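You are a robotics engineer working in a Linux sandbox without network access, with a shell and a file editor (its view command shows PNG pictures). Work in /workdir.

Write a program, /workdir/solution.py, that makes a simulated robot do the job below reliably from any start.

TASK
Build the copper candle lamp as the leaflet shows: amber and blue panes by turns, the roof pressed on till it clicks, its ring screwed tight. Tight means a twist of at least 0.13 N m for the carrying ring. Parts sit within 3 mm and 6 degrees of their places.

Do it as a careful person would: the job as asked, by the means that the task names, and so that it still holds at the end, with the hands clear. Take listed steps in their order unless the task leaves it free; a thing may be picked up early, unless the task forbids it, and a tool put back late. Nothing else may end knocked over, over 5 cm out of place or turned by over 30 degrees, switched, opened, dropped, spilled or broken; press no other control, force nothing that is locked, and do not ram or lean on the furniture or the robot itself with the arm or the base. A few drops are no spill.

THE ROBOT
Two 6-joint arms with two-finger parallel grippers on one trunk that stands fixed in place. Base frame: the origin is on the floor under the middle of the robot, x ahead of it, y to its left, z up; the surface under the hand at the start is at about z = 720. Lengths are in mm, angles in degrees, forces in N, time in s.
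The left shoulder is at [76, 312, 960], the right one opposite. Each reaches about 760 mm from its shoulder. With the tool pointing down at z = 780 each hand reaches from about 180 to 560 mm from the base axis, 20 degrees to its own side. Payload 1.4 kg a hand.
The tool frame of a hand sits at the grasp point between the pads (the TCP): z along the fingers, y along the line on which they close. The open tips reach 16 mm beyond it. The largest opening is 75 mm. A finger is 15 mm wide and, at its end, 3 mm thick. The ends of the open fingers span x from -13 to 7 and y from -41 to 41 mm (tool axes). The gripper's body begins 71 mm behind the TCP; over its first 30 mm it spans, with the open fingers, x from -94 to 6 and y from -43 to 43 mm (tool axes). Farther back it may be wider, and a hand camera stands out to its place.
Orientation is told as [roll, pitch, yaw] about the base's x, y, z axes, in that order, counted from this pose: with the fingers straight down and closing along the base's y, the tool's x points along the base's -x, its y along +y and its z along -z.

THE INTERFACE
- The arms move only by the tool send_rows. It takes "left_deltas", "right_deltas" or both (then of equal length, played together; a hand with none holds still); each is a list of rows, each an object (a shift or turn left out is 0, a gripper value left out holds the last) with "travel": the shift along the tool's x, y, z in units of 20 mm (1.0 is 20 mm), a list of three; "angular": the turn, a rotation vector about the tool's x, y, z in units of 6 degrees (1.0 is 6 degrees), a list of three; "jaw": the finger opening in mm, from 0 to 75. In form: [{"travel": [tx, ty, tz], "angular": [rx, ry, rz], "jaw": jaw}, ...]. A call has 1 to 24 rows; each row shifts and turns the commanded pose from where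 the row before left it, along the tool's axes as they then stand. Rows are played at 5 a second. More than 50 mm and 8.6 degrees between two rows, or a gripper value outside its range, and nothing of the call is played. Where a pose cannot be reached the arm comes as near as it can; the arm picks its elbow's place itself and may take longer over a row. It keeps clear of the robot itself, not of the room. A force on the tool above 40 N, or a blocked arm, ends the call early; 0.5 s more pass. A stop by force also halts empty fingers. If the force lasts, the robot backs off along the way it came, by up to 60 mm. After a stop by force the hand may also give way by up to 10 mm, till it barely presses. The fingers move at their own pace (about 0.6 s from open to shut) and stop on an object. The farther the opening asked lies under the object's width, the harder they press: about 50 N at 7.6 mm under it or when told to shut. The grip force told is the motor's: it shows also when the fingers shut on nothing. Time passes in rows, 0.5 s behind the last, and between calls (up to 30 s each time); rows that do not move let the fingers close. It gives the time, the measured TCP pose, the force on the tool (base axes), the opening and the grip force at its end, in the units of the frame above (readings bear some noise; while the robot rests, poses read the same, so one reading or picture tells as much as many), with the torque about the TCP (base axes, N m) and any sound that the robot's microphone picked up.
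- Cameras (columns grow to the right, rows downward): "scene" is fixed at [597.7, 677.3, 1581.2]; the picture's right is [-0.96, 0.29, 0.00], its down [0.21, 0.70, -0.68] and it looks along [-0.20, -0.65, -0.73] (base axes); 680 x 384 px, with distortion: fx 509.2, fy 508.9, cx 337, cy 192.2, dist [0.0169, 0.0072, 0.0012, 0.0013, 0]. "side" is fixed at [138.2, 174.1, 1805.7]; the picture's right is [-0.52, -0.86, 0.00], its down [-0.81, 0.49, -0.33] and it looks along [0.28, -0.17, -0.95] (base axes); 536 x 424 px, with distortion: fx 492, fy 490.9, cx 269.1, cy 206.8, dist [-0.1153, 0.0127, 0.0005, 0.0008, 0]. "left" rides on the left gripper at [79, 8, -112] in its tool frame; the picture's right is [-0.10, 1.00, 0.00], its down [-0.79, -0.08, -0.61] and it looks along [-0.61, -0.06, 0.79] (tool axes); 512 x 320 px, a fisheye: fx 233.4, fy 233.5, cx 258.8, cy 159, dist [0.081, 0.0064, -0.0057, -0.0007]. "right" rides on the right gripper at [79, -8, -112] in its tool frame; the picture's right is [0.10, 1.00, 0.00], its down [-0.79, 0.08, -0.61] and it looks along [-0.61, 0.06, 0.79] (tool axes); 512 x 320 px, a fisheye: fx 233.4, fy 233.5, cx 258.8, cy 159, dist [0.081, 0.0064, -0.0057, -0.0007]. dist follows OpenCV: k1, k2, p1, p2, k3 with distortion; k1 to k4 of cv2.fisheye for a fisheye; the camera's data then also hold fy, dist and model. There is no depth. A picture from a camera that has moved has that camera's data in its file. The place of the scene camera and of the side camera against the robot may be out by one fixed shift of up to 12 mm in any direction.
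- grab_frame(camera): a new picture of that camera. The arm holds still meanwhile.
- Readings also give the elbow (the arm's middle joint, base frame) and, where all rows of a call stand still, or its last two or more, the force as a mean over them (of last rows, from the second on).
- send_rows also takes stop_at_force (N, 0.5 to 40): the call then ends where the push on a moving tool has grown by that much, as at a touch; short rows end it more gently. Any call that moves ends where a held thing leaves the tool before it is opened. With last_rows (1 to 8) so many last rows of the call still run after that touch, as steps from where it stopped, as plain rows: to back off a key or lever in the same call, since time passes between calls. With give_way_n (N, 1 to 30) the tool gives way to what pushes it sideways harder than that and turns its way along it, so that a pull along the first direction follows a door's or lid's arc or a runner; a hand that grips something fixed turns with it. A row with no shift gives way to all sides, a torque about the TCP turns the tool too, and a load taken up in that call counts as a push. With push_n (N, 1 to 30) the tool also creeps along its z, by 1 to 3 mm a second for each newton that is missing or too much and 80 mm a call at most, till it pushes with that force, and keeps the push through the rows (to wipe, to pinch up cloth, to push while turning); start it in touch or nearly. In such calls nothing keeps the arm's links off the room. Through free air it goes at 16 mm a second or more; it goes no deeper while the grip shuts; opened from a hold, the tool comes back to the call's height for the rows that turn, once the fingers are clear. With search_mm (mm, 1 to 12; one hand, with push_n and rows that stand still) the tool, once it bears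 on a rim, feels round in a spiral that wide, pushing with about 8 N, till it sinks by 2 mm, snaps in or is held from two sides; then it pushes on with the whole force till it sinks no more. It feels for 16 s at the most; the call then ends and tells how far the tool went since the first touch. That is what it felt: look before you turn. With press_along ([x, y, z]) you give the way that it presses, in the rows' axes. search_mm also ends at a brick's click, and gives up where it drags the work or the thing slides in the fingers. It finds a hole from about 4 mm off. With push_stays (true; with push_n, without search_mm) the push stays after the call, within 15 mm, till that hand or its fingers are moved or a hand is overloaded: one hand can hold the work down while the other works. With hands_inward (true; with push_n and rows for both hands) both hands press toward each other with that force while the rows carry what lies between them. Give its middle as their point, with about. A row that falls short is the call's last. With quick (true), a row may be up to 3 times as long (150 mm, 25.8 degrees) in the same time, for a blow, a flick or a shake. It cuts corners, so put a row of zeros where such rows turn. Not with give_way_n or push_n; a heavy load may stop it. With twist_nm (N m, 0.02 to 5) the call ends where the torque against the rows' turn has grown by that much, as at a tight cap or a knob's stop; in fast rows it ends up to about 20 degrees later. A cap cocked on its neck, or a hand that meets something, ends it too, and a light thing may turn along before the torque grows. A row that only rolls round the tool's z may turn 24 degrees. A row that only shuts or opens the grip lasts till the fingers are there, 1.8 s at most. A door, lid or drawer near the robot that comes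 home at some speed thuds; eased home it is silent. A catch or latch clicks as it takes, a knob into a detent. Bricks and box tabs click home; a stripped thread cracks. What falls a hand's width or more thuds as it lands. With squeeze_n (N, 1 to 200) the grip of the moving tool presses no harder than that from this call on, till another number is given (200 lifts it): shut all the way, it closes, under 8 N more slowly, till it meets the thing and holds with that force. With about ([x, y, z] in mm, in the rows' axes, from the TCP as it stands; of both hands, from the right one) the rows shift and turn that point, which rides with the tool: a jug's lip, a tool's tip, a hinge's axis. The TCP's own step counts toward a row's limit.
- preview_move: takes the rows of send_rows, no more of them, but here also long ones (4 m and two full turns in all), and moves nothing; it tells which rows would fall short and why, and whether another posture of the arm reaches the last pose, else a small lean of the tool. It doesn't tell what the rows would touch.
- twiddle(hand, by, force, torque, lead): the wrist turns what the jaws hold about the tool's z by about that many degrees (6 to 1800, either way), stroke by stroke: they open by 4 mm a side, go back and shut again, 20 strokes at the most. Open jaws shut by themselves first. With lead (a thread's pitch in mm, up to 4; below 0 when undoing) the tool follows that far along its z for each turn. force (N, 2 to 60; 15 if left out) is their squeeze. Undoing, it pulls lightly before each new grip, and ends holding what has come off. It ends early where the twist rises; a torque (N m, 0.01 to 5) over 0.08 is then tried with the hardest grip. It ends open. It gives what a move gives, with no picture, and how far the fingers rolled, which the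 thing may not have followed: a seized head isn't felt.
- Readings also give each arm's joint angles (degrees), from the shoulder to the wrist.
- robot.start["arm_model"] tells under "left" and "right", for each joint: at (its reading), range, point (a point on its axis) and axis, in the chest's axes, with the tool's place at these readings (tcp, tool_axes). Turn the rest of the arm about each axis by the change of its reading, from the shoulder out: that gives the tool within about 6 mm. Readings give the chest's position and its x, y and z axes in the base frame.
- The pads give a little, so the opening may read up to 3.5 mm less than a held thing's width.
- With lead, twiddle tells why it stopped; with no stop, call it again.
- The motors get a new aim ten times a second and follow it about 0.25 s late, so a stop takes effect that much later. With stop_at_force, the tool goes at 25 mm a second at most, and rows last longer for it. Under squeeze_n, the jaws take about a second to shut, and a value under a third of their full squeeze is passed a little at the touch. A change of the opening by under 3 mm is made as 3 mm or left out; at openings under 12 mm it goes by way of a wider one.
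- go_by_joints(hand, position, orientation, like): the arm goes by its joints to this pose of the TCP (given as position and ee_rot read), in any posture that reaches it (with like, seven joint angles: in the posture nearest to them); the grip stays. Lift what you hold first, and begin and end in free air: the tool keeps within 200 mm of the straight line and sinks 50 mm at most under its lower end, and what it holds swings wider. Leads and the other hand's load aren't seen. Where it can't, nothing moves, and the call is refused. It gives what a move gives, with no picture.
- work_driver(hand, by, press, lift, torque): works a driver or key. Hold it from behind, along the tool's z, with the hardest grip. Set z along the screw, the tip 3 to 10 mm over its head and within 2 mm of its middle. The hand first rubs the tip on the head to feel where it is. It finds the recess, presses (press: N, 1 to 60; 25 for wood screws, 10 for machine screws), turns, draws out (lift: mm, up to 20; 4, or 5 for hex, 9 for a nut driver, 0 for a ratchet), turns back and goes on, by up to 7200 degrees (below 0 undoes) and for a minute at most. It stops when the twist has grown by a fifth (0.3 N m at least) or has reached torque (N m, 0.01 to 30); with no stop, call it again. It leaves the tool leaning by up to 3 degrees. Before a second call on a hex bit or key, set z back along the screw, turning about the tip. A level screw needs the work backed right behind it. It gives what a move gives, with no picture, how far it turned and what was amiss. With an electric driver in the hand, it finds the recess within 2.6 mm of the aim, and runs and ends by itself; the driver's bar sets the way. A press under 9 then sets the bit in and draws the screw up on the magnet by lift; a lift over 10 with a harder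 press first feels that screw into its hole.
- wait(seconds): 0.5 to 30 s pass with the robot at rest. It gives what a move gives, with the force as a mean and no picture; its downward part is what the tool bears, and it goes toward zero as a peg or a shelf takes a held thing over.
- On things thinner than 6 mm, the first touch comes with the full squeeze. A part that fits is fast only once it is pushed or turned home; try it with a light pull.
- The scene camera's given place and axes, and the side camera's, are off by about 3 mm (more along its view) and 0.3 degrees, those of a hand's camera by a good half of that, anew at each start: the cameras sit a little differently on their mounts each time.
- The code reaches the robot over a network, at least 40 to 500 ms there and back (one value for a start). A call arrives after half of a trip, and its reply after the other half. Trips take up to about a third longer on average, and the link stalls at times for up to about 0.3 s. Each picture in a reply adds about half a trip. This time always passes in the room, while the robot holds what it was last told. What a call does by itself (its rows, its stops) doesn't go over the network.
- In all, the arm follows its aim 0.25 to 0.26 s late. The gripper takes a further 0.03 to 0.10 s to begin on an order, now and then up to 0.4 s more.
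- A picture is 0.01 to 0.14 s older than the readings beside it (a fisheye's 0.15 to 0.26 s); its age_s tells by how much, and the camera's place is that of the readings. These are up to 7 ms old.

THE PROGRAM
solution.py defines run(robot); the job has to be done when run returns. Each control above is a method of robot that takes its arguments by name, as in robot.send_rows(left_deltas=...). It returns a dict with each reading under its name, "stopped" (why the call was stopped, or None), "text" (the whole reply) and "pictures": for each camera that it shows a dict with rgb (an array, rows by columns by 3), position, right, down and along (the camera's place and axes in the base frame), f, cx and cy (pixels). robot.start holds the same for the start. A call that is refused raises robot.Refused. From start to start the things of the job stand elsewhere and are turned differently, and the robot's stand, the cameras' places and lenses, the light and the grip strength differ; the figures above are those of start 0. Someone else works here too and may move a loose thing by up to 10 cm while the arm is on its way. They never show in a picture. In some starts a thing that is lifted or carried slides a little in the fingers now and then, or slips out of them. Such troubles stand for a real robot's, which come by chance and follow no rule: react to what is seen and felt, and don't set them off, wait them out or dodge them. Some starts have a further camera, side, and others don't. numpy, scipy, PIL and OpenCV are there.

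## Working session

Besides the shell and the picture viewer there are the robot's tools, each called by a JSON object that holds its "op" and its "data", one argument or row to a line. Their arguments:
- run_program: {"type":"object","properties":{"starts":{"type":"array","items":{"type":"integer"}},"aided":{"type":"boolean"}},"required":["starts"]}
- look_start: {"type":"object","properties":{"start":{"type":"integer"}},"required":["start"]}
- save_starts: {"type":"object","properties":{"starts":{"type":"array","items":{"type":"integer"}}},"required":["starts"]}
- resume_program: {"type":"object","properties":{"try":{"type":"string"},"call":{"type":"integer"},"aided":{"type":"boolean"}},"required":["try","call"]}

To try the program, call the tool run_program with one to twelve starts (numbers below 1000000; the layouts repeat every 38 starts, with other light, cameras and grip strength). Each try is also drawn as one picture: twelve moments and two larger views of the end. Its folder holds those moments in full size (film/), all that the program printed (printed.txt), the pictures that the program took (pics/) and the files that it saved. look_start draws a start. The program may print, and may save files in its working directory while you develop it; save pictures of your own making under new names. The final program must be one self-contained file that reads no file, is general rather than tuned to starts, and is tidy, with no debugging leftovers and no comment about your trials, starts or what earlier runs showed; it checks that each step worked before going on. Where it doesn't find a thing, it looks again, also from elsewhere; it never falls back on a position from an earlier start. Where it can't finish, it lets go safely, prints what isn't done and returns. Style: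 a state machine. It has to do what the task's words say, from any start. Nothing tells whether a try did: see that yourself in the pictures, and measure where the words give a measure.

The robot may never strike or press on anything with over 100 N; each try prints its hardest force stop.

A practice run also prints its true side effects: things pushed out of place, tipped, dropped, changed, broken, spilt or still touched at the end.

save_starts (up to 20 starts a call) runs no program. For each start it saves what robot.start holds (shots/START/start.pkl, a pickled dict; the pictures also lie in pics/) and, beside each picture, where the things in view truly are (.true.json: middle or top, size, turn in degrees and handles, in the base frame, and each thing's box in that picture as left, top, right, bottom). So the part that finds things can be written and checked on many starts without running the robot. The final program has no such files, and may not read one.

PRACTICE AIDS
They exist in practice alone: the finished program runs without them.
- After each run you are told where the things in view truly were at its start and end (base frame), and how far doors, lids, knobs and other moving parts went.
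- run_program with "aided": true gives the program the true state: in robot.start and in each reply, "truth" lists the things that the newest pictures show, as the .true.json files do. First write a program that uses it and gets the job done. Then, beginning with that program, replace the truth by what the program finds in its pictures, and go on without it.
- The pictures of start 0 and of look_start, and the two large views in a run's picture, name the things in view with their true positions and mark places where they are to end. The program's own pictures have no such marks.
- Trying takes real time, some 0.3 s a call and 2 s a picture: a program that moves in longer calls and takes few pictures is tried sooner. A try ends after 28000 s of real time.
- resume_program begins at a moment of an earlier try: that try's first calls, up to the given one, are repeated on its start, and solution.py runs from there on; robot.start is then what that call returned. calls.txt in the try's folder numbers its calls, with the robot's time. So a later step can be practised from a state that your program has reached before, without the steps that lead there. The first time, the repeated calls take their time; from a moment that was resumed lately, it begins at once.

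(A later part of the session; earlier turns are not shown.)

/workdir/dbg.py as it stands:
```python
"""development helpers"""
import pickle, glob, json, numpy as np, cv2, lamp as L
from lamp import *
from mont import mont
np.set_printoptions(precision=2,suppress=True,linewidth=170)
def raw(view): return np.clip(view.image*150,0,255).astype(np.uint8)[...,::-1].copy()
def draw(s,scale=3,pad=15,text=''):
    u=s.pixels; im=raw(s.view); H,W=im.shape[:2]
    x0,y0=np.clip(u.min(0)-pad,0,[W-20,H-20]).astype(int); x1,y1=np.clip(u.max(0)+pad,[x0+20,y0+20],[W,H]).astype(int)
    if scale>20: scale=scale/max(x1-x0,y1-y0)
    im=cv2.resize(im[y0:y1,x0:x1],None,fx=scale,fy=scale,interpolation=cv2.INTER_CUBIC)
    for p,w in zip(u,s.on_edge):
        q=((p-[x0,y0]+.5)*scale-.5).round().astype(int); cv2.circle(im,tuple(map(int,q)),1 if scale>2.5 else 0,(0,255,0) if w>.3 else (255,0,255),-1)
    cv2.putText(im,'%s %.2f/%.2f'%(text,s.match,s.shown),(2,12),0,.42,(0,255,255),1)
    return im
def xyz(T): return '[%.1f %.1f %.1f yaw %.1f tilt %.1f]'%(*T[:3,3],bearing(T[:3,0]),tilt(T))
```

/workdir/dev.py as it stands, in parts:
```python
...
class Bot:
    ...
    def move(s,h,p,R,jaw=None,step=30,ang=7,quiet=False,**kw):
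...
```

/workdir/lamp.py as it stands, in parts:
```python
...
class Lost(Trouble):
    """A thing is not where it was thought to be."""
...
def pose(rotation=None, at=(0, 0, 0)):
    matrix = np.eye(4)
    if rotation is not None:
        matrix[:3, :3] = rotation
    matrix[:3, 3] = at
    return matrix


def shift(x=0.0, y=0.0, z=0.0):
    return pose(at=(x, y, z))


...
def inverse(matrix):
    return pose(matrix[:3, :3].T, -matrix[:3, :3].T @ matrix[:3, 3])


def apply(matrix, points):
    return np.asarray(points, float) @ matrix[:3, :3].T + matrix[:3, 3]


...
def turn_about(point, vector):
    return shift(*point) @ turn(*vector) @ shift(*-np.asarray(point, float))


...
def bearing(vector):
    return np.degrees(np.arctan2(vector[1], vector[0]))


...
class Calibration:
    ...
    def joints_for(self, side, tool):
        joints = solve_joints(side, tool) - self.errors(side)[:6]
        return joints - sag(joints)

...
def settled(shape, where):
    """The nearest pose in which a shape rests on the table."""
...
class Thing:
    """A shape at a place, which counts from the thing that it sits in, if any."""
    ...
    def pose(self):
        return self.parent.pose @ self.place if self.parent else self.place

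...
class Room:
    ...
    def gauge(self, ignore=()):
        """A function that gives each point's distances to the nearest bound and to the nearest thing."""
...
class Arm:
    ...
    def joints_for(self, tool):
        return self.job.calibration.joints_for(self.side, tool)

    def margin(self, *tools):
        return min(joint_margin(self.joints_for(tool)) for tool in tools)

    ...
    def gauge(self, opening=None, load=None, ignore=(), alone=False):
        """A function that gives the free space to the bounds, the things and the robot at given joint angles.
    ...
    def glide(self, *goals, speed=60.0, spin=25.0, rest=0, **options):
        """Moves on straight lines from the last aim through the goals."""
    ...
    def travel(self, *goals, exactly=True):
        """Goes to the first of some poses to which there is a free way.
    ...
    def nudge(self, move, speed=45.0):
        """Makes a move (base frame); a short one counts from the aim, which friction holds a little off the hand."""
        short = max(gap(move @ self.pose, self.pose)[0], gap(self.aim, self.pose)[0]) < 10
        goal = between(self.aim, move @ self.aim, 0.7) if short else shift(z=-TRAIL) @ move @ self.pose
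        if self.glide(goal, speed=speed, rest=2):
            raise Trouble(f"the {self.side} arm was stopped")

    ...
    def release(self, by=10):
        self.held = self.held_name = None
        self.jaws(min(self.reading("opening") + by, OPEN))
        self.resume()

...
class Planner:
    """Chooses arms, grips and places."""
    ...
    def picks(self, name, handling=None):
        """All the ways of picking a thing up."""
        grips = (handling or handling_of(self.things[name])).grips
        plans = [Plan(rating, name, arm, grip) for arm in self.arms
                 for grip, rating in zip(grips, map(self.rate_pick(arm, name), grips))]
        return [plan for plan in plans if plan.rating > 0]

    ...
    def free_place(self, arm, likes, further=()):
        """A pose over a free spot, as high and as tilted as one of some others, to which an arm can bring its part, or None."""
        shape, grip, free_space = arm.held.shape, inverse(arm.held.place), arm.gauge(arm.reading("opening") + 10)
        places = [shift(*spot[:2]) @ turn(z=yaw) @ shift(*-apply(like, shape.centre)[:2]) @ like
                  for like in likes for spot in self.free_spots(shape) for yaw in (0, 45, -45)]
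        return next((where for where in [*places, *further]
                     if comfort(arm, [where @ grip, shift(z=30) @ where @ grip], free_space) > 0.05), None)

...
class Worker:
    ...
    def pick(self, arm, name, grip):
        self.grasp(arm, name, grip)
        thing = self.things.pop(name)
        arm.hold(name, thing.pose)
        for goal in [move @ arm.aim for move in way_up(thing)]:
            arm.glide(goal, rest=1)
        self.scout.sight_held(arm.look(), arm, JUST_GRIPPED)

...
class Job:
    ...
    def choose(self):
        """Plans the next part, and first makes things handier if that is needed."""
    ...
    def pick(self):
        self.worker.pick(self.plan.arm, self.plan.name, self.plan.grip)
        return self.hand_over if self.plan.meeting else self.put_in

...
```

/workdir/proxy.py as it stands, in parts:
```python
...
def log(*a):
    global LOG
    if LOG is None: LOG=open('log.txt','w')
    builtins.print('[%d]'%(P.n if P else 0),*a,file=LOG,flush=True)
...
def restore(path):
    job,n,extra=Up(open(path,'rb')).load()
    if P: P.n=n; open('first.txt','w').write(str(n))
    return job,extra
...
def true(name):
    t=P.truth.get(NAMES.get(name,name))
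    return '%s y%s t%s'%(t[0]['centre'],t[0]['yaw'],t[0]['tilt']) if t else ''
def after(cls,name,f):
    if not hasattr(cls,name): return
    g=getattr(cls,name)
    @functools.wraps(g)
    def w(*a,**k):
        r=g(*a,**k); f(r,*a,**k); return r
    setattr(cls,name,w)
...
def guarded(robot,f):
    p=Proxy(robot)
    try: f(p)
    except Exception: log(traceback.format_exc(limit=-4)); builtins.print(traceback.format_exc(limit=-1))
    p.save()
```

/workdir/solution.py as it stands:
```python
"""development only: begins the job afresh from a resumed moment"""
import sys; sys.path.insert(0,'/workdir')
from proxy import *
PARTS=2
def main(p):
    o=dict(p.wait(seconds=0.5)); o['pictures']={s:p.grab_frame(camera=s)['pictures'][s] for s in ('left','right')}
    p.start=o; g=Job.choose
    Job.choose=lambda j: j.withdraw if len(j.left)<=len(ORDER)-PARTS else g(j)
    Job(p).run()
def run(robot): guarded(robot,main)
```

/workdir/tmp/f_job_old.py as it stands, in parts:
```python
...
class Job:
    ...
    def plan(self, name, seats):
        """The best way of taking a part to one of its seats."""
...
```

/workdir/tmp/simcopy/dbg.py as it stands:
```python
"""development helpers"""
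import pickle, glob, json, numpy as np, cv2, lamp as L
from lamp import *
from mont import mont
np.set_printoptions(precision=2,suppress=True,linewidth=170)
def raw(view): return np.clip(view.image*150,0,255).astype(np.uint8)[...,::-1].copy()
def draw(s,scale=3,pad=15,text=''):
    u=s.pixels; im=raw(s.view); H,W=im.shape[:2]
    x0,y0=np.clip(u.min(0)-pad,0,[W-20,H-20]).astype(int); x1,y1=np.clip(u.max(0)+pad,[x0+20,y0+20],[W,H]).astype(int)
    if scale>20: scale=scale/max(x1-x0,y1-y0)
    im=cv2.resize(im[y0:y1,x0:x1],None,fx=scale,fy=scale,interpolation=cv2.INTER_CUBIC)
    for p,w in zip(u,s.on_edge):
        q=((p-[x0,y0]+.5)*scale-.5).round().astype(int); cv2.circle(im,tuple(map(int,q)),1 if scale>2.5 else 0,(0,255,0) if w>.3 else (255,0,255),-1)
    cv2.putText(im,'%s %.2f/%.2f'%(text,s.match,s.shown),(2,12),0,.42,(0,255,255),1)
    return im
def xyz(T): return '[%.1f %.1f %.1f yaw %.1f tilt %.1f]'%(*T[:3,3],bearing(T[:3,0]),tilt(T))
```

```bash
cd /workdir; cut -c1-200 runs/083_start202/log.txt | head -40; cat > tmp/why5.py <<'EOF'
import sys,glob; sys.path.insert(0,'/workdir')
from proxy import *
import proxy; proxy.LOG=sys.stdout
j,_=restore(sys.argv[1]); name=sys.argv[2]; th=j.things[name]; print(xyz(th.pose),th.centre,bearing(th.pose[:3,2]),xyz(j.things['rack'].pose),j.room.front)
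h=BY_ENDS[th.shape]
for arm in j.arms.values():
    fs=arm.gauge(h.gape,ignore=(name,),alone=True)
    for g in h.grips:
        tool=th.pose@g; tools=[tool,tool@STANDOFF,shift(z=30)@tool]
        print(arm.side,'cam dir',tool[:3,0].round(1),'z',tool[:3,2].round(2),'margin %.0f'%arm.margin(*tools),np.min([fs(arm.joints_for(t)) for t in tools],axis=0).round(0),arm.joints_for(tool).round())
    break
EOF
python tmp/why5.py $(ls runs/083_start202/snap_choose* | head -1) holder
```

```text
[3] STATE survey ['holder'] none t=259
[46] cand roof 20 [(0.84, 0.93, 443, -138, 0), (0.36, 0.95, 441, -140, 0), (0.2, 0.7, 441, -138, 0)]
[46] cand rack 20 [(0.64, 0.86, 375, 280, 0), (0.32, 0.69, 426, 278, 0), (0.27, 0.65, 326, 280, 0)]
[46] cand holder 20 [(0.45, 0.7, 280, 245, 96), (0.23, 0.57, 287, 257, 0), (0.12, 0.42, 328, -243, 95)]
[46] cand ring 20 [(0.5, 0.82, 351, -284, 102), (0.12, 0.24, 353, -270, 102), (0.1, 0.26, 341, -279, 102)]
[46] cand candle 20 [(0.53, 0.71, 207, 70, 0), (0.25, 0.87, 206, 69, 0), (0.07, 0.49, 214, 54, 0)]
[46] STATE choose ['holder'] none t=328
[46] Setback: no hand can put the holder in
[46] STATE recover ['holder'] none t=328
[48]   jaws left 75 -> 75.0 N 0.1
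[50]   jaws right 75 -> 75.0 N 0.0
[59] cand holder 3 [(0.5, 0.83, 278, 247, 95), (0.25, 0.48, 284, 271, 0), (0.12, 0.35, 173, 128, 96)]
[59] STATE choose ['holder'] none t=364
[59] Setback: no hand can put the holder in
[59] STATE recover ['holder'] none t=364
[61]   jaws left 75 -> 75.0 N 0.0
[63]   jaws right 75 -> 75.0 N 0.0
[70] cand holder 3 [(0.46, 0.78, 281, 246, 96), (0.16, 0.39, 291, 269, 0), (0.08, 0.3, 292, 282, 0)]
[70] STATE choose ['holder'] none t=391
[70] Setback: no hand can put the holder in
[70] STATE recover ['holder'] none t=391
[72]   jaws left 75 -> 75.0 N 0.0
[74]   jaws right 75 -> 75.0 N 0.1
[81] cand holder 3 [(0.5, 0.78, 280, 244, 96), (0.23, 0.5, 186, 178, 96), (0.17, 0.48, 288, 264, 0)]
[81] STATE choose ['holder'] none t=421
[81] Setback: no hand can put the holder in
[81] STATE recover ['holder'] none t=421
[83]   jaws left 75 -> 75.0 N 0.1
[85]   jaws right 75 -> 75.0 N 0.0
[92] cand holder 3 [(0.52, 0.79, 279, 244, 95), (0.15, 0.41, 284, 261, 0), (0.11, 0.25, 149, 168, 95)]
[92] STATE choose ['holder'] none t=447
[92] Setback: no hand can put the holder in
[92] STATE recover ['holder'] none t=447
[94]   jaws left 75 -> 75.0 N 0.0
[96]   jaws right 75 -> 75.0 N 0.0
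[103] cand holder 3 [(0.48, 0.8, 280, 243, 95), (0.18, 0.4, 308, 232, 95), (0.17, 0.42, 286, 257, 0)]
[103] STATE choose ['holder'] none t=474
[103] Setback: no hand can put the holder in
[103] STATE recover ['holder'] none t=474
[105]   jaws left 75 -> 75.0 N 0.0
[280.9 243.4 739.1 yaw 166.1 tilt 96.0] [286.39 265.6  736.73] 76.05447647818494 [375.7 280.1 720.3 yaw 178.9 tilt 0.4] 201.0
left cam dir [ 0.7 -0.1  0.7] z [ 0.7  -0.25 -0.67] margin -209 [-18. -67.   0.] [   9.  103. -185.  214.  -20. -169.]
left cam dir [ 0.8 -0.1  0.6] z [ 0.55 -0.22 -0.8 ] margin -203 [  4. -47.   0.] [   6.   67. -179.  256.  -15. -167.]
left cam dir [ 0.9 -0.2  0.4] z [ 0.37 -0.19 -0.91] margin -225 [  4. -13.   0.] [   3.   26. -183.  313.  -11. -167.]
left cam dir [ 1.  -0.2  0.2] z [ 0.18 -0.15 -0.97] margin -50 [4. 1. 0.] [   0.   14.  166.  -13.   -8. -168.]
left cam dir [ 1.  -0.2  0. ] z [-0.03 -0.1  -0.99] margin -50 [ 5.  1. 17.] [  -2.   15.  155.   10.   -5. -168.]
left cam dir [ 0.9 -0.3 -0.2] z [-0.23 -0.05 -0.97] margin -51 [ 3. -1. 29.] [  -4.   21.  142.   28.   -3. -169.]
left cam dir [ 0.9 -0.3 -0.4] z [-0.42  0.01 -0.91] margin -52 [  2. -18.  44.] [  -5.   30.  129.   44.   -1. -170.]
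left cam dir [ 0.8 -0.3 -0.6] z [-0.59  0.06 -0.8 ] margin -53 [  1. -24.  63.] [  -7.   40.  116.   59.    1. -171.]
left cam dir [ 0.6 -0.2 -0.7] z [-0.74  0.11 -0.67] margin -54 [  1. -20.  83.] [  -8.   51.  103.   74.    2. -172.]
left cam dir [-0.6  0.2  0.7] z [-0.74  0.11 -0.67] margin -3 [-18. -33. 123.] [-9. 69. 81. 77.  0.  7.]
left cam dir [-0.8  0.3  0.6] z [-0.59  0.06 -0.8 ] margin 13 [  4. -19.  96.] [-9. 57. 95. 63. -1.  7.]
left cam dir [-0.9  0.3  0.4] z [-0.42  0.01 -0.91] margin 28 [  4. -26.  65.] [ -8.  46. 109.  48.  -2.   8.]
left cam dir [-0.9  0.3  0.2] z [-0.23 -0.05 -0.97] margin 42 [  4. -19.  36.] [ -7.  36. 122.  33.  -3.   8.]
left cam dir [-1.   0.2 -0. ] z [-0.03 -0.1  -0.99] margin 40 [  5. -17.   9.] [ -6.  26. 135.  18.  -5.   8.]
left cam dir [-1.   0.2 -0.2] z [ 0.18 -0.15 -0.97] margin 27 [  3. -15.   0.] [ -4.  18. 148.   1.  -7.   8.]
left cam dir [-0.9  0.2 -0.4] z [ 0.37 -0.19 -0.91] margin 14 [  2. -43.   0.] [ -2.  13. 160. -18.  -9.   8.]
left cam dir [-0.8  0.1 -0.6] z [ 0.55 -0.22 -0.8 ] margin 0 [  1. -37.   0.] [ -0.  16. 171. -45. -12.   7.]
left cam dir [-0.7  0.1 -0.7] z [ 0.7  -0.25 -0.67] margin -208 [  1. -54.   0.] [   2.   41. -180.  270.  -15.    6.]
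```

```bash
cd /workdir; cat > dev_topple.py <<'EOF'
"""development only: topples the holder and the candle, and forces the grip by their ends"""
import sys; sys.path.insert(0,'/workdir')
from proxy import *
def main(p):
    done=set(); force=set(); pick=Job.pick; picks=Planner.picks; choose=Job.choose; move=Job.move_part
    def dpick(j):
        nxt=pick(j); name=j.plan.name; arm=j.plan.arm
        if name in done: return nxt
        done.add(name)
        axis=arm.pose[:3,1]; like=[shift(z=TABLE+3-apply(T,arm.held.shape.hull)[:,2].min())@T for T in [turn_about(arm.held.centre,a*axis)@arm.held.pose for a in (50,-50)]]
        where=j.planner.free_place(arm,like)
        if where is None: log('NO TOPPLE'); return nxt
        arm.travel(shift(z=30)@where@inverse(arm.held.place)); arm.nudge(where@inverse(arm.held.pose))
        j.things[name]=Thing(arm.held.shape,settled(arm.held.shape,where)); arm.release(30); arm.glide(arm.aim@STANDOFF,rest=1)
        force.add(name); log('TOPPLED',name); raise Lost(name)
    dpick.__name__='pick'; Job.pick=dpick
    Planner.picks=lambda s,name,handling=None: [] if name in force and handling is None and s.things[name].lying and np.linalg.norm(s.things[name].centre-AT.get(name,0))<5 else picks(s,name,handling)
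    AT={}
    def dchoose(j):
        if len(j.left)<=len(ORDER)-2: return j.withdraw
        AT[j.left[0]]=j.things[j.left[0]].centre
        return choose(j)
    Job.choose=dchoose
    def dmove(j):
        log('ENDS' if abs(j.plan.grip[2,1])>0.9 else 'ACROSS'); r=move(j); force.discard(j.plan.name); return r
    Job.move_part=dmove
    after(Scout,'search',lambda r,s,name: log('FOUND',name,xyz(s.things[name].pose),true(name)))
    Job(p).run()
def run(robot): guarded(robot,main)
EOF
cp dev_topple.py solution.py
```

```text
(no output)
```

{"op": "run_program", "data": {
  "starts": [0,3,5,9,15],
  "aided": true
}}

```text
start 0: the program ran to its end; ended at 461 s after 244 calls; force stops 0; side effects: none; picture: runs/084_start0/film.png
truly, at the start (base frame, mm): copper frame middle [460.0, -56.0, 780.0], turned -146.0 degrees; candle holder middle [440.0, -229.0, 743.0], turned 93.0 degrees; short candle middle [370.0, 97.0, 750.0], turned 65.0 degrees; amber pane middle [509.0, 236.0, 777.0], turned -113.0 degrees; blue pane middle [474.0, 157.0, 777.0], turned -113.0 degrees; amber pane middle [520.0, 137.0, 777.0], turned -113.0 degrees; blue pane middle [554.0, 216.0, 777.0], turned -113.0 degrees; amber pane middle [600.0, 196.0, 777.0], turned -113.0 degrees; blue pane middle [566.0, 117.0, 777.0], turned -113.0 degrees; copper roof middle [572.0, -253.0, 765.0], turned -90.0 degrees; carrying ring middle [460.0, -386.0, 728.0], turned 161.0 degrees; button peg middle [440.0, 440.0, 748.0], turned 180.0 degrees; button peg middle [490.0, 440.0, 748.0], turned 180.0 degrees; cedar rail middle [545.0, 440.0, 801.0], turned -90.0 degrees; drilled stile middle [390.0, 700.0, 738.0], turned -90.0 degrees; rail rack middle [525.0, 440.0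, 733.0], turned -90.0 degrees
truly, at the end (base frame, mm): copper frame middle [460.0, -56.0, 780.0], turned -146.0 degrees; candle holder middle [461.0, -56.0, 756.0], turned 46.0 degrees; short candle middle [362.0, -147.0, 731.0], turned -168.0 degrees; amber pane middle [509.0, 236.0, 777.0], turned -113.0 degrees; blue pane middle [474.0, 157.0, 777.0], turned -113.0 degrees; amber pane middle [520.0, 137.0, 777.0], turned -113.0 degrees; blue pane middle [554.0, 216.0, 777.0], turned -113.0 degrees; amber pane middle [600.0, 196.0, 777.0], turned -113.0 degrees; blue pane middle [566.0, 117.0, 777.0], turned -113.0 degrees; copper roof middle [572.0, -253.0, 765.0], turned -90.0 degrees; carrying ring middle [460.0, -386.0, 728.0], turned 161.0 degrees; button peg middle [440.0, 440.0, 748.0], turned 180.0 degrees; button peg middle [490.0, 440.0, 748.0], turned 180.0 degrees; cedar rail middle [545.0, 440.0, 801.0], turned -90.0 degrees; rail rack middle [525.0, 440.0, 733.0], turned -90.0 degrees; cedar rail middle [605.0, 440.0, 801.0], turned -90.0 degrees

start 3: the program ran to its end; ended at 293 s after 186 calls; force stops 0; side effects: none; picture: runs/084_start3/film.png
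truly, at the start (base frame, mm): copper frame middle [487.0, -27.0, 780.0], turned 95.0 degrees; candle holder middle [360.0, 5.0, 743.0], turned 163.0 degrees; short candle middle [313.0, 132.0, 750.0], turned -118.0 degrees; amber pane middle [433.0, 306.0, 777.0], turned -124.0 degrees; blue pane middle [384.0, 235.0, 777.0], turned -124.0 degrees; amber pane middle [426.0, 207.0, 777.0], turned -124.0 degrees; blue pane middle [474.0, 278.0, 777.0], turned -124.0 degrees; amber pane middle [515.0, 250.0, 777.0], turned -124.0 degrees; blue pane middle [467.0, 179.0, 777.0], turned -124.0 degrees; copper roof middle [564.0, -235.0, 765.0], turned -97.0 degrees; carrying ring middle [388.0, -170.0, 728.0], turned 51.0 degrees; button peg middle [390.0, 490.0, 748.0], turned 180.0 degrees; button peg middle [440.0, 490.0, 748.0], turned 180.0 degrees; cedar rail middle [495.0, 490.0, 801.0], turned -90.0 degrees; rail rack middle [475.0, 490.0, 733.0], turned -90.0 degrees; cedar rail middle [555.0, 490.0, 801.0], turned -90.0 degrees
truly, at the end (base frame, mm): copper frame middle [487.0, -27.0, 780.0], turned 95.0 degrees; candle holder middle [487.0, -27.0, 756.0], turned -114.0 degrees; short candle middle [488.0, -27.0, 791.0], turned -140.0 degrees; amber pane middle [433.0, 306.0, 777.0], turned -124.0 degrees; blue pane middle [384.0, 235.0, 777.0], turned -124.0 degrees; amber pane middle [426.0, 207.0, 777.0], turned -124.0 degrees; blue pane middle [474.0, 278.0, 777.0], turned -124.0 degrees; amber pane middle [515.0, 250.0, 777.0], turned -124.0 degrees; blue pane middle [467.0, 179.0, 777.0], turned -124.0 degrees; copper roof middle [564.0, -235.0, 765.0], turned -97.0 degrees; carrying ring middle [388.0, -170.0, 728.0], turned 51.0 degrees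; button peg middle [390.0, 490.0, 748.0], turned 180.0 degrees; cedar rail middle [495.0, 490.0, 801.0], turned -90.0 degrees; button peg middle [440.0, 490.0, 748.0], turned 180.0 degrees; pane rack middle [450.0, 242.0, 732.0], turned -124.0 degrees; cedar rail middle [555.0, 490.0, 801.0], turned -90.0 degrees

start 5: the program ran to its end; ended at 474 s after 263 calls; force stops 0; side effects: none; picture: runs/084_start5/film.png
truly, at the start (base frame, mm): copper frame middle [484.0, -56.0, 780.0], turned -86.0 degrees; candle holder middle [333.0, -8.0, 743.0], turned -89.0 degrees; short candle middle [318.0, 129.0, 750.0], turned -118.0 degrees; amber pane middle [394.0, 196.0, 777.0], turned -77.0 degrees; blue pane middle [414.0, 112.0, 777.0], turned -77.0 degrees; amber pane middle [462.0, 123.0, 777.0], turned -77.0 degrees; blue pane middle [443.0, 207.0, 777.0], turned -77.0 degrees; amber pane middle [491.0, 219.0, 777.0], turned -77.0 degrees; blue pane middle [511.0, 135.0, 777.0], turned -77.0 degrees; copper roof middle [522.0, -271.0, 765.0], turned -89.0 degrees; carrying ring middle [367.0, -236.0, 728.0], turned -38.0 degrees; pane rack middle [452.0, 165.0, 732.0], turned -77.0 degrees; button peg middle [390.0, 440.0, 748.0], turned 180.0 degrees; button peg middle [440.0, 440.0, 748.0], turned 180.0 degrees; cedar rail middle [495.0, 440.0, 801.0], turned -90.0 degrees; candle lamp leaflet middle [711.0, -61.0, 853.0], turned -89.0 degrees
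truly, at the end (base frame, mm): copper frame middle [490.0, -58.0, 780.0], turned -83.0 degrees; candle holder middle [491.0, -57.0, 756.0], turned -128.0 degrees; short candle middle [491.0, -57.0, 791.0], turned 140.0 degrees; amber pane middle [394.0, 196.0, 777.0], turned -77.0 degrees; blue pane middle [414.0, 112.0, 777.0], turned -77.0 degrees; amber pane middle [462.0, 123.0, 777.0], turned -77.0 degrees; blue pane middle [443.0, 207.0, 777.0], turned -77.0 degrees; amber pane middle [491.0, 219.0, 777.0], turned -77.0 degrees; blue pane middle [511.0, 135.0, 777.0], turned -77.0 degrees; copper roof middle [522.0, -271.0, 765.0], turned -89.0 degrees; carrying ring middle [367.0, -236.0, 728.0], turned -38.0 degrees; button peg middle [390.0, 440.0, 748.0], turned 180.0 degrees; cedar rail middle [495.0, 440.0, 801.0], turned -90.0 degrees; button peg middle [440.0, 440.0, 748.0], turned 180.0 degrees; rail rack middle [475.0, 440.0, 733.0], turned -90.0 degrees; cedar rail middle [555.0, 440.0, 801.0], turned -90.0 degrees

start 9: the program ran to its end; ended at 259 s after 181 calls; force stops 0; side effects: none; picture: runs/084_start9/film.png
truly, at the start (base frame, mm): copper frame middle [491.0, 27.0, 780.0], turned 49.0 degrees; candle holder middle [448.0, -167.0, 743.0], turned -89.0 degrees; short candle middle [324.0, 113.0, 750.0], turned 92.0 degrees; amber pane middle [494.0, 362.0, 777.0], turned -106.0 degrees; blue pane middle [470.0, 279.0, 777.0], turned -106.0 degrees; amber pane middle [518.0, 266.0, 777.0], turned -106.0 degrees; blue pane middle [542.0, 349.0, 777.0], turned -106.0 degrees; amber pane middle [590.0, 335.0, 777.0], turned -106.0 degrees; blue pane middle [567.0, 252.0, 777.0], turned -106.0 degrees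; copper roof middle [575.0, -180.0, 765.0], turned -90.0 degrees; carrying ring middle [379.0, -215.0, 728.0], turned -80.0 degrees; pane rack middle [530.0, 307.0, 732.0], turned -106.0 degrees; button peg middle [440.0, 540.0, 748.0], turned 180.0 degrees; button peg middle [490.0, 540.0, 748.0], turned 180.0 degrees; cedar rail middle [545.0, 540.0, 801.0], turned -90.0 degrees; rail rack middle [525.0, 540.0, 733.0], turned -90.0 degrees
truly, at the end (base frame, mm): copper frame middle [491.0, 27.0, 780.0], turned 49.0 degrees; candle holder middle [492.0, 27.0, 756.0], turned -45.0 degrees; short candle middle [492.0, 27.0, 791.0], turned 69.0 degrees; amber pane middle [494.0, 362.0, 777.0], turned -106.0 degrees; blue pane middle [470.0, 279.0, 777.0], turned -106.0 degrees; amber pane middle [518.0, 266.0, 777.0], turned -106.0 degrees; blue pane middle [542.0, 349.0, 777.0], turned -106.0 degrees; amber pane middle [590.0, 335.0, 777.0], turned -106.0 degrees; blue pane middle [567.0, 252.0, 777.0], turned -106.0 degrees; copper roof middle [575.0, -180.0, 765.0], turned -90.0 degrees; carrying ring middle [379.0, -215.0, 728.0], turned -80.0 degrees; button peg middle [440.0, 540.0, 748.0], turned 180.0 degrees; button peg middle [490.0, 540.0, 748.0], turned 180.0 degrees; cedar rail middle [545.0, 540.0, 801.0], turned -90.0 degrees; pane rack middle [530.0, 307.0, 732.0], turned -106.0 degrees; rail rack middle [525.0, 540.0, 733.0], turned -90.0 degrees

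start 15: the program ran to its end; ended at 232 s after 123 calls; force stops 0; side effects: none; picture: runs/084_start15/film.png
truly, at the start (base frame, mm): copper frame middle [505.0, 19.0, 780.0], turned 94.0 degrees; candle holder middle [386.0, -43.0, 743.0], turned -11.0 degrees; short candle middle [398.0, 111.0, 750.0], turned 97.0 degrees; amber pane middle [434.0, 282.0, 777.0], turned -91.0 degrees; blue pane middle [432.0, 196.0, 777.0], turned -91.0 degrees; amber pane middle [482.0, 195.0, 777.0], turned -91.0 degrees; blue pane middle [484.0, 281.0, 777.0], turned -91.0 degrees; amber pane middle [534.0, 280.0, 777.0], turned -91.0 degrees; blue pane middle [532.0, 194.0, 777.0], turned -91.0 degrees; copper roof middle [510.0, -282.0, 765.0], turned -72.0 degrees; carrying ring middle [506.0, -136.0, 728.0], turned -27.0 degrees; button peg middle [490.0, 490.0, 748.0], turned 180.0 degrees; drilled stile middle [440.0, 750.0, 738.0], turned -90.0 degrees; button peg middle [540.0, 490.0, 748.0], turned 180.0 degrees; cedar rail middle [595.0, 490.0, 801.0], turned -90.0 degrees; plain stile middle [515.0, 750.0, 738.0], turned -90.0 degrees
truly, at the end (base frame, mm): copper frame middle [505.0, 19.0, 780.0], turned 94.0 degrees; candle holder middle [505.0, 18.0, 756.0], turned -72.0 degrees; short candle middle [506.0, 18.0, 791.0], turned 75.0 degrees; amber pane middle [434.0, 282.0, 777.0], turned -91.0 degrees; blue pane middle [432.0, 196.0, 777.0], turned -91.0 degrees; amber pane middle [482.0, 195.0, 777.0], turned -91.0 degrees; blue pane middle [484.0, 281.0, 777.0], turned -91.0 degrees; amber pane middle [534.0, 280.0, 777.0], turned -91.0 degrees; blue pane middle [532.0, 194.0, 777.0], turned -91.0 degrees; copper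 roof middle [510.0, -282.0, 765.0], turned -72.0 degrees; carrying ring middle [506.0, -136.0, 728.0], turned -27.0 degrees; button peg middle [490.0, 490.0, 748.0], turned 180.0 degrees; pane rack middle [483.0, 238.0, 732.0], turned -91.0 degrees; button peg middle [540.0, 490.0, 748.0], turned 180.0 degrees; cedar rail middle [595.0, 490.0, 801.0], turned -90.0 degrees; rail rack middle [575.0, 490.0, 733.0], turned -90.0 degrees
```

```bash
cd /workdir; for s in 0 3 5 9 15; do echo == $s; grep -E "TOPPLE|ENDS|ACROSS|FOUND|Setback|jaws (left|right) 0|STATE (move|hand|put|slide)" runs/084_start$s/log.txt | cut -c1-150; done
```

```text
== 0
[57]   jaws right 0 -> 28.5 N 32.4
[63] TOPPLED holder
[63] Setback: the holder is not where it was
[73] FOUND holder [336.4 -138.2 720.1 yaw 2.4 tilt 0.1] [337.0, -140.0, 743.0] y42.0 t0
[87]   jaws left 0 -> 28.9 N 29.9
[89] STATE put_in ['holder'] holder left 0.49 meet=False spot=None t=152
[117]   jaws right 0 -> 20.9 N 28.7
[123] TOPPLED candle
[123] Setback: the candle is not where it was
[143] FOUND candle [364.8 -171.6 730.8 yaw 12.8 tilt 90.1] [362.0, -147.0, 731.0] y-168.0 t90
[143] Setback: no hand can put the candle in
[162] FOUND candle [361.9 -174.0 731.0 yaw 12.4 tilt 90.0] [362.0, -147.0, 731.0] y-168.0 t90
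[162] Setback: no hand can put the candle in
[182] FOUND candle [365.6 -172.8 730.7 yaw 12.4 tilt 90.0] [362.0, -147.0, 731.0] y-168.0 t90
[182] Setback: no hand can put the candle in
[201] FOUND candle [365.1 -170.2 732.7 yaw 12.9 tilt 90.0] [362.0, -147.0, 731.0] y-168.0 t90
[201] Setback: no hand can put the candle in
[220] FOUND candle [365.0 -172.4 731.2 yaw 13.1 tilt 90.0] [362.0, -147.0, 731.0] y-168.0 t90
[220] Setback: no hand can put the candle in
[240] FOUND candle [364.1 -175.8 729.9 yaw 13.6 tilt 90.1] [362.0, -147.0, 731.0] y-168.0 t90
[240] Setback: no hand can put the candle in
== 3
[56]   jaws right 0 -> 29.2 N 34.4
[62] TOPPLED holder
[62] Setback: the holder is not where it was
[73] FOUND holder [334.9 -27.5 721.0 yaw 5.2 tilt 0.0] [335.0, -41.0, 743.0] y-115.0 t0
[84]   jaws left 0 -> 29.4 N 34.5
[86] STATE put_in ['holder'] holder left 0.49 meet=False spot=None t=138
[109]   jaws right 0 -> 21.0 N 29.6
[114] Setback: the right arm can't reach along its line
[118] Setback: no hand can put the candle in
[138] FOUND candle [284.8 -111.5 730.8 yaw 151.5 tilt 90.0] [297.0, -94.0, 731.0] y-30.0 t90
[146]   jaws right 0 -> 21.0 N 28.2
[148] STATE hand_over ['candle'] candle right 0.32 meet=True spot=None t=242
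[158]   jaws left 0 -> 21.0 N 29.2
[161] STATE put_in ['candle'] candle right 0.32 meet=True spot=None t=259
== 5
[55]   jaws right 0 -> 28.8 N 32.1
[61] TOPPLED holder
[61] Setback: the holder is not where it was
[72] FOUND holder [273.8 -184.3 720.4 yaw -3.6 tilt 0.0] [276.0, -185.0, 743.0] y-60.0 t0
[80]   jaws right 0 -> 28.7 N 32.9
[82] STATE put_in ['holder'] holder right 0.40 meet=False spot=None t=144
[106]   jaws right 0 -> 20.9 N 27.7
[112] TOPPLED candle
[112] Setback: the candle is not where it was
[124] Setback: the candle is not where it was
[144] FOUND candle [283.7 -221.3 732.0 yaw 155.2 tilt 90.0] [299.0, -193.0, 731.0] y-25.0 t90
[144] ENDS
[144] STATE move_part ['candle'] candle right 0.44 meet=False spot=[302.4 78.4 732.0 yaw -164.8 tilt 90.0] t=250
[152]   jaws right 0 -> 59.1 N 11.5
[152] Setback: the candle is not where it was
[172] FOUND candle [284.5 -221.1 732.3 yaw 155.3 tilt 90.0] [300.0, -193.0, 731.0] y-25.0 t90
[172] ENDS
[172] STATE move_part ['candle'] candle right 0.27 meet=False spot=[289.7 -86.6 732.3 yaw 115.3 tilt 90.0] t=315
[182]   jaws right 0 -> 58.4 N 14.1
[198]   jaws left 0 -> 21.1 N 27.3
[200] STATE hand_over ['candle'] candle left 0.45 meet=True spot=None t=379
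[211]   jaws right 0 -> 21.0 N 26.6
[214] STATE put_in ['candle'] candle left 0.45 meet=True spot=None t=407
== 9
[52]   jaws right 0 -> 28.8 N 31.1
[58] TOPPLED holder
[58] Setback: the holder is not where it was
[68] FOUND holder [329.8 -88.6 719.9 yaw -3.8 tilt 0.2] [326.0, -92.0, 743.0] y-70.0 t0
[77]   jaws left 0 -> 29.2 N 31.3
[79] STATE put_in ['holder'] holder left 0.49 meet=False spot=None t=121
[107]   jaws left 0 -> 20.9 N 26.2
[112] Setback: the left arm can't reach along its line
[119] Setback: the candle is not where it was
[139] FOUND candle [344.9 168.7 731.9 yaw 91.8 tilt 90.0] [380.0, 161.0, 731.0] y91.0 t90
[149]   jaws left 0 -> 20.9 N 25.4
[151] STATE hand_over ['candle'] candle left 0.39 meet=True spot=None t=215
[161]   jaws right 0 -> 20.9 N 26.0
[164] STATE put_in ['candle'] candle left 0.39 meet=True spot=None t=234
== 15
[52]   jaws left 0 -> 28.6 N 32.5
[58] TOPPLED holder
[58] Setback: the holder is not where it was
[69] FOUND holder [401.3 80.2 720.3 yaw -5.7 tilt 0.0] [408.0, 86.0, 743.0] y-66.0 t0
[77]   jaws left 0 -> 28.6 N 34.4
[79] STATE put_in ['holder'] holder left 0.32 meet=False spot=None t=156
[101]   jaws left 0 -> 21.1 N 26.9
[103] NO TOPPLE
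[103] STATE put_in ['candle'] candle left 0.76 meet=False spot=None t=196
```

```bash
cd /workdir && cp tmp/final_082.py solution.py && wc -l solution.py final.py && diff solution.py final.py | head -150
```

```text
  2266 solution.py
  2279 final.py
  4545 total
8a9
> import functools
1442c1443
< def grips_across(height, beside, asides, leans):
---
> def grips_across(height, beside, asides, leans, yaws=(90, -90)):
1445c1446,1451
<             for aside in asides for grip in grips_at((0, 0, beside), (90, -90), leans)]
---
>             for aside in asides for grip in grips_at((0, 0, beside), yaws, leans)]
> 
> 
> def grips_by_ends(length, short):
>     """Grips on the two ends of a lying part, with the pads short of its axis."""
>     return [grip @ shift(z=-short) for grip in grips_across(length / 2, 0, (0,), range(-48, 49, 12), (0, 180))]
1479a1486,1487
> BY_ENDS = {HOLDER: Handling(grips_by_ends(HOLDER_HEIGHT, 1), HOLDER_HEIGHT, 35),
>            CANDLE: Handling(grips_by_ends(CANDLE_HEIGHT, 12), CANDLE_HEIGHT, 15)}
1489,1490c1497,1499
< def handling_of(thing):
<     return (LYING if thing.lying else HANDLING)[thing.shape]
---
> def handling_of(thing, grip=STANDING):
>     by_ends = abs(grip[2, 1]) > 0.9
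>     return (BY_ENDS if by_ends else LYING if thing.lying else HANDLING)[thing.shape]
1528,1530c1537,1538
<         thing = self.things[name]
<         handling, moves = handling_of(thing), way_up(thing)
<         free_space, when_shut = (arm.gauge(opening, ignore=(name,), alone=True) for opening in (handling.gape, handling.width - 4))
---
>         thing, moves = self.things[name], way_up(self.things[name])
>         gauge = functools.cache(lambda opening: arm.gauge(opening, ignore=(name,), alone=True))
1533,1535c1541,1543
<             tool = thing.pose @ grip
<             rating = comfort(arm, [tool, tool @ STANDOFF, *(move @ tool for move in moves)], free_space)
<             return rating if rating > 0 and when_shut(arm.joints_for(tool)).min() > 0 else 0
---
>             handling, tool = handling_of(thing, grip), thing.pose @ grip
>             rating = comfort(arm, [tool, tool @ STANDOFF, *(move @ tool for move in moves)], gauge(handling.gape))
>             return rating if rating > 0 and gauge(handling.width - 4)(arm.joints_for(tool)).min() > 0 else 0
1556c1564
<     def picks(self, name):
---
>     def picks(self, name, handling=None):
1558c1566
<         grips = handling_of(self.things[name]).grips
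---
>         grips = (handling or handling_of(self.things[name])).grips
1686c1694,1697
<         """A way of setting the next part down where it is handier."""
---
>         """A way of setting the next part down where it is handier.
> 
>         A toppled one may be taken by its ends, and is worth moving even if the frame has yet to be slid.
>         """
1689c1700,1702
<         thing, picks = self.things[left[0]], self.picks(left[0])
---
>         thing = self.things[left[0]]
>         toppled = thing.lying and thing.shape in BY_ENDS
>         picks = self.picks(left[0]) + (self.picks(left[0], BY_ENDS[thing.shape]) if toppled else [])
1696c1709
<                 best = best_of([best, plan._replace(rating=plan.rating * self.part(left).rating)])
---
>                 best = best_of([best, plan._replace(rating=plan.rating * self.part(left).rating or 0.03 * toppled)])
1796c1809
<         handling = handling_of(thing)
---
>         handling = handling_of(thing, grip)
```

```bash
cd /workdir && ls -t | head -30 && cat dev_topple.py | tail -80
```

```text
solution.py
runs
dev_topple.py
tmp
__pycache__
dev_fresh.py
lamp.py
final.py
sim4.py
resume.txt
dev_drop.py
src
mkjob.py
shots
dev_alarm.py
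t122.py
t121.py
dev_seat.py
t120.py
dev_slide.py
sim1.py
s3.sh
sim3.py
dev_t.py
t111.py
dev_print.py
pics
start0
t106.py
"""development only: topples the holder and the candle, and forces the grip by their ends"""
import sys; sys.path.insert(0,'/workdir')
from proxy import *
def main(p):
    done=set(); force=set(); pick=Job.pick; picks=Planner.picks; choose=Job.choose; move=Job.move_part
    def dpick(j):
        nxt=pick(j); name=j.plan.name; arm=j.plan.arm
        if name in done: return nxt
        done.add(name)
        axis=arm.pose[:3,1]; like=[shift(z=TABLE+3-apply(T,arm.held.shape.hull)[:,2].min())@T for T in [turn_about(arm.held.centre,a*axis)@arm.held.pose for a in (50,-50)]]
        where=j.planner.free_place(arm,like)
        if where is None: log('NO TOPPLE'); return nxt
        arm.travel(shift(z=30)@where@inverse(arm.held.place)); arm.nudge(where@inverse(arm.held.pose))
        j.things[name]=Thing(arm.held.shape,settled(arm.held.shape,where)); arm.release(30); arm.glide(arm.aim@STANDOFF,rest=1)
        force.add(name); log('TOPPLED',name); raise Lost(name)
    dpick.__name__='pick'; Job.pick=dpick
    Planner.picks=lambda s,name,handling=None: [] if name in force and handling is None and s.things[name].lying and np.linalg.norm(s.things[name].centre-AT.get(name,0))<5 else picks(s,name,handling)
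    AT={}
    def dchoose(j):
        if len(j.left)<=len(ORDER)-2: return j.withdraw
        AT[j.left[0]]=j.things[j.left[0]].centre
        return choose(j)
    Job.choose=dchoose
    def dmove(j):
        log('ENDS' if abs(j.plan.grip[2,1])>0.9 else 'ACROSS'); r=move(j); force.discard(j.plan.name); return r
    Job.move_part=dmove
    after(Scout,'search',lambda r,s,name: log('FOUND',name,xyz(s.things[name].pose),true(name)))
    Job(p).run()
def run(robot): guarded(robot,main)
```

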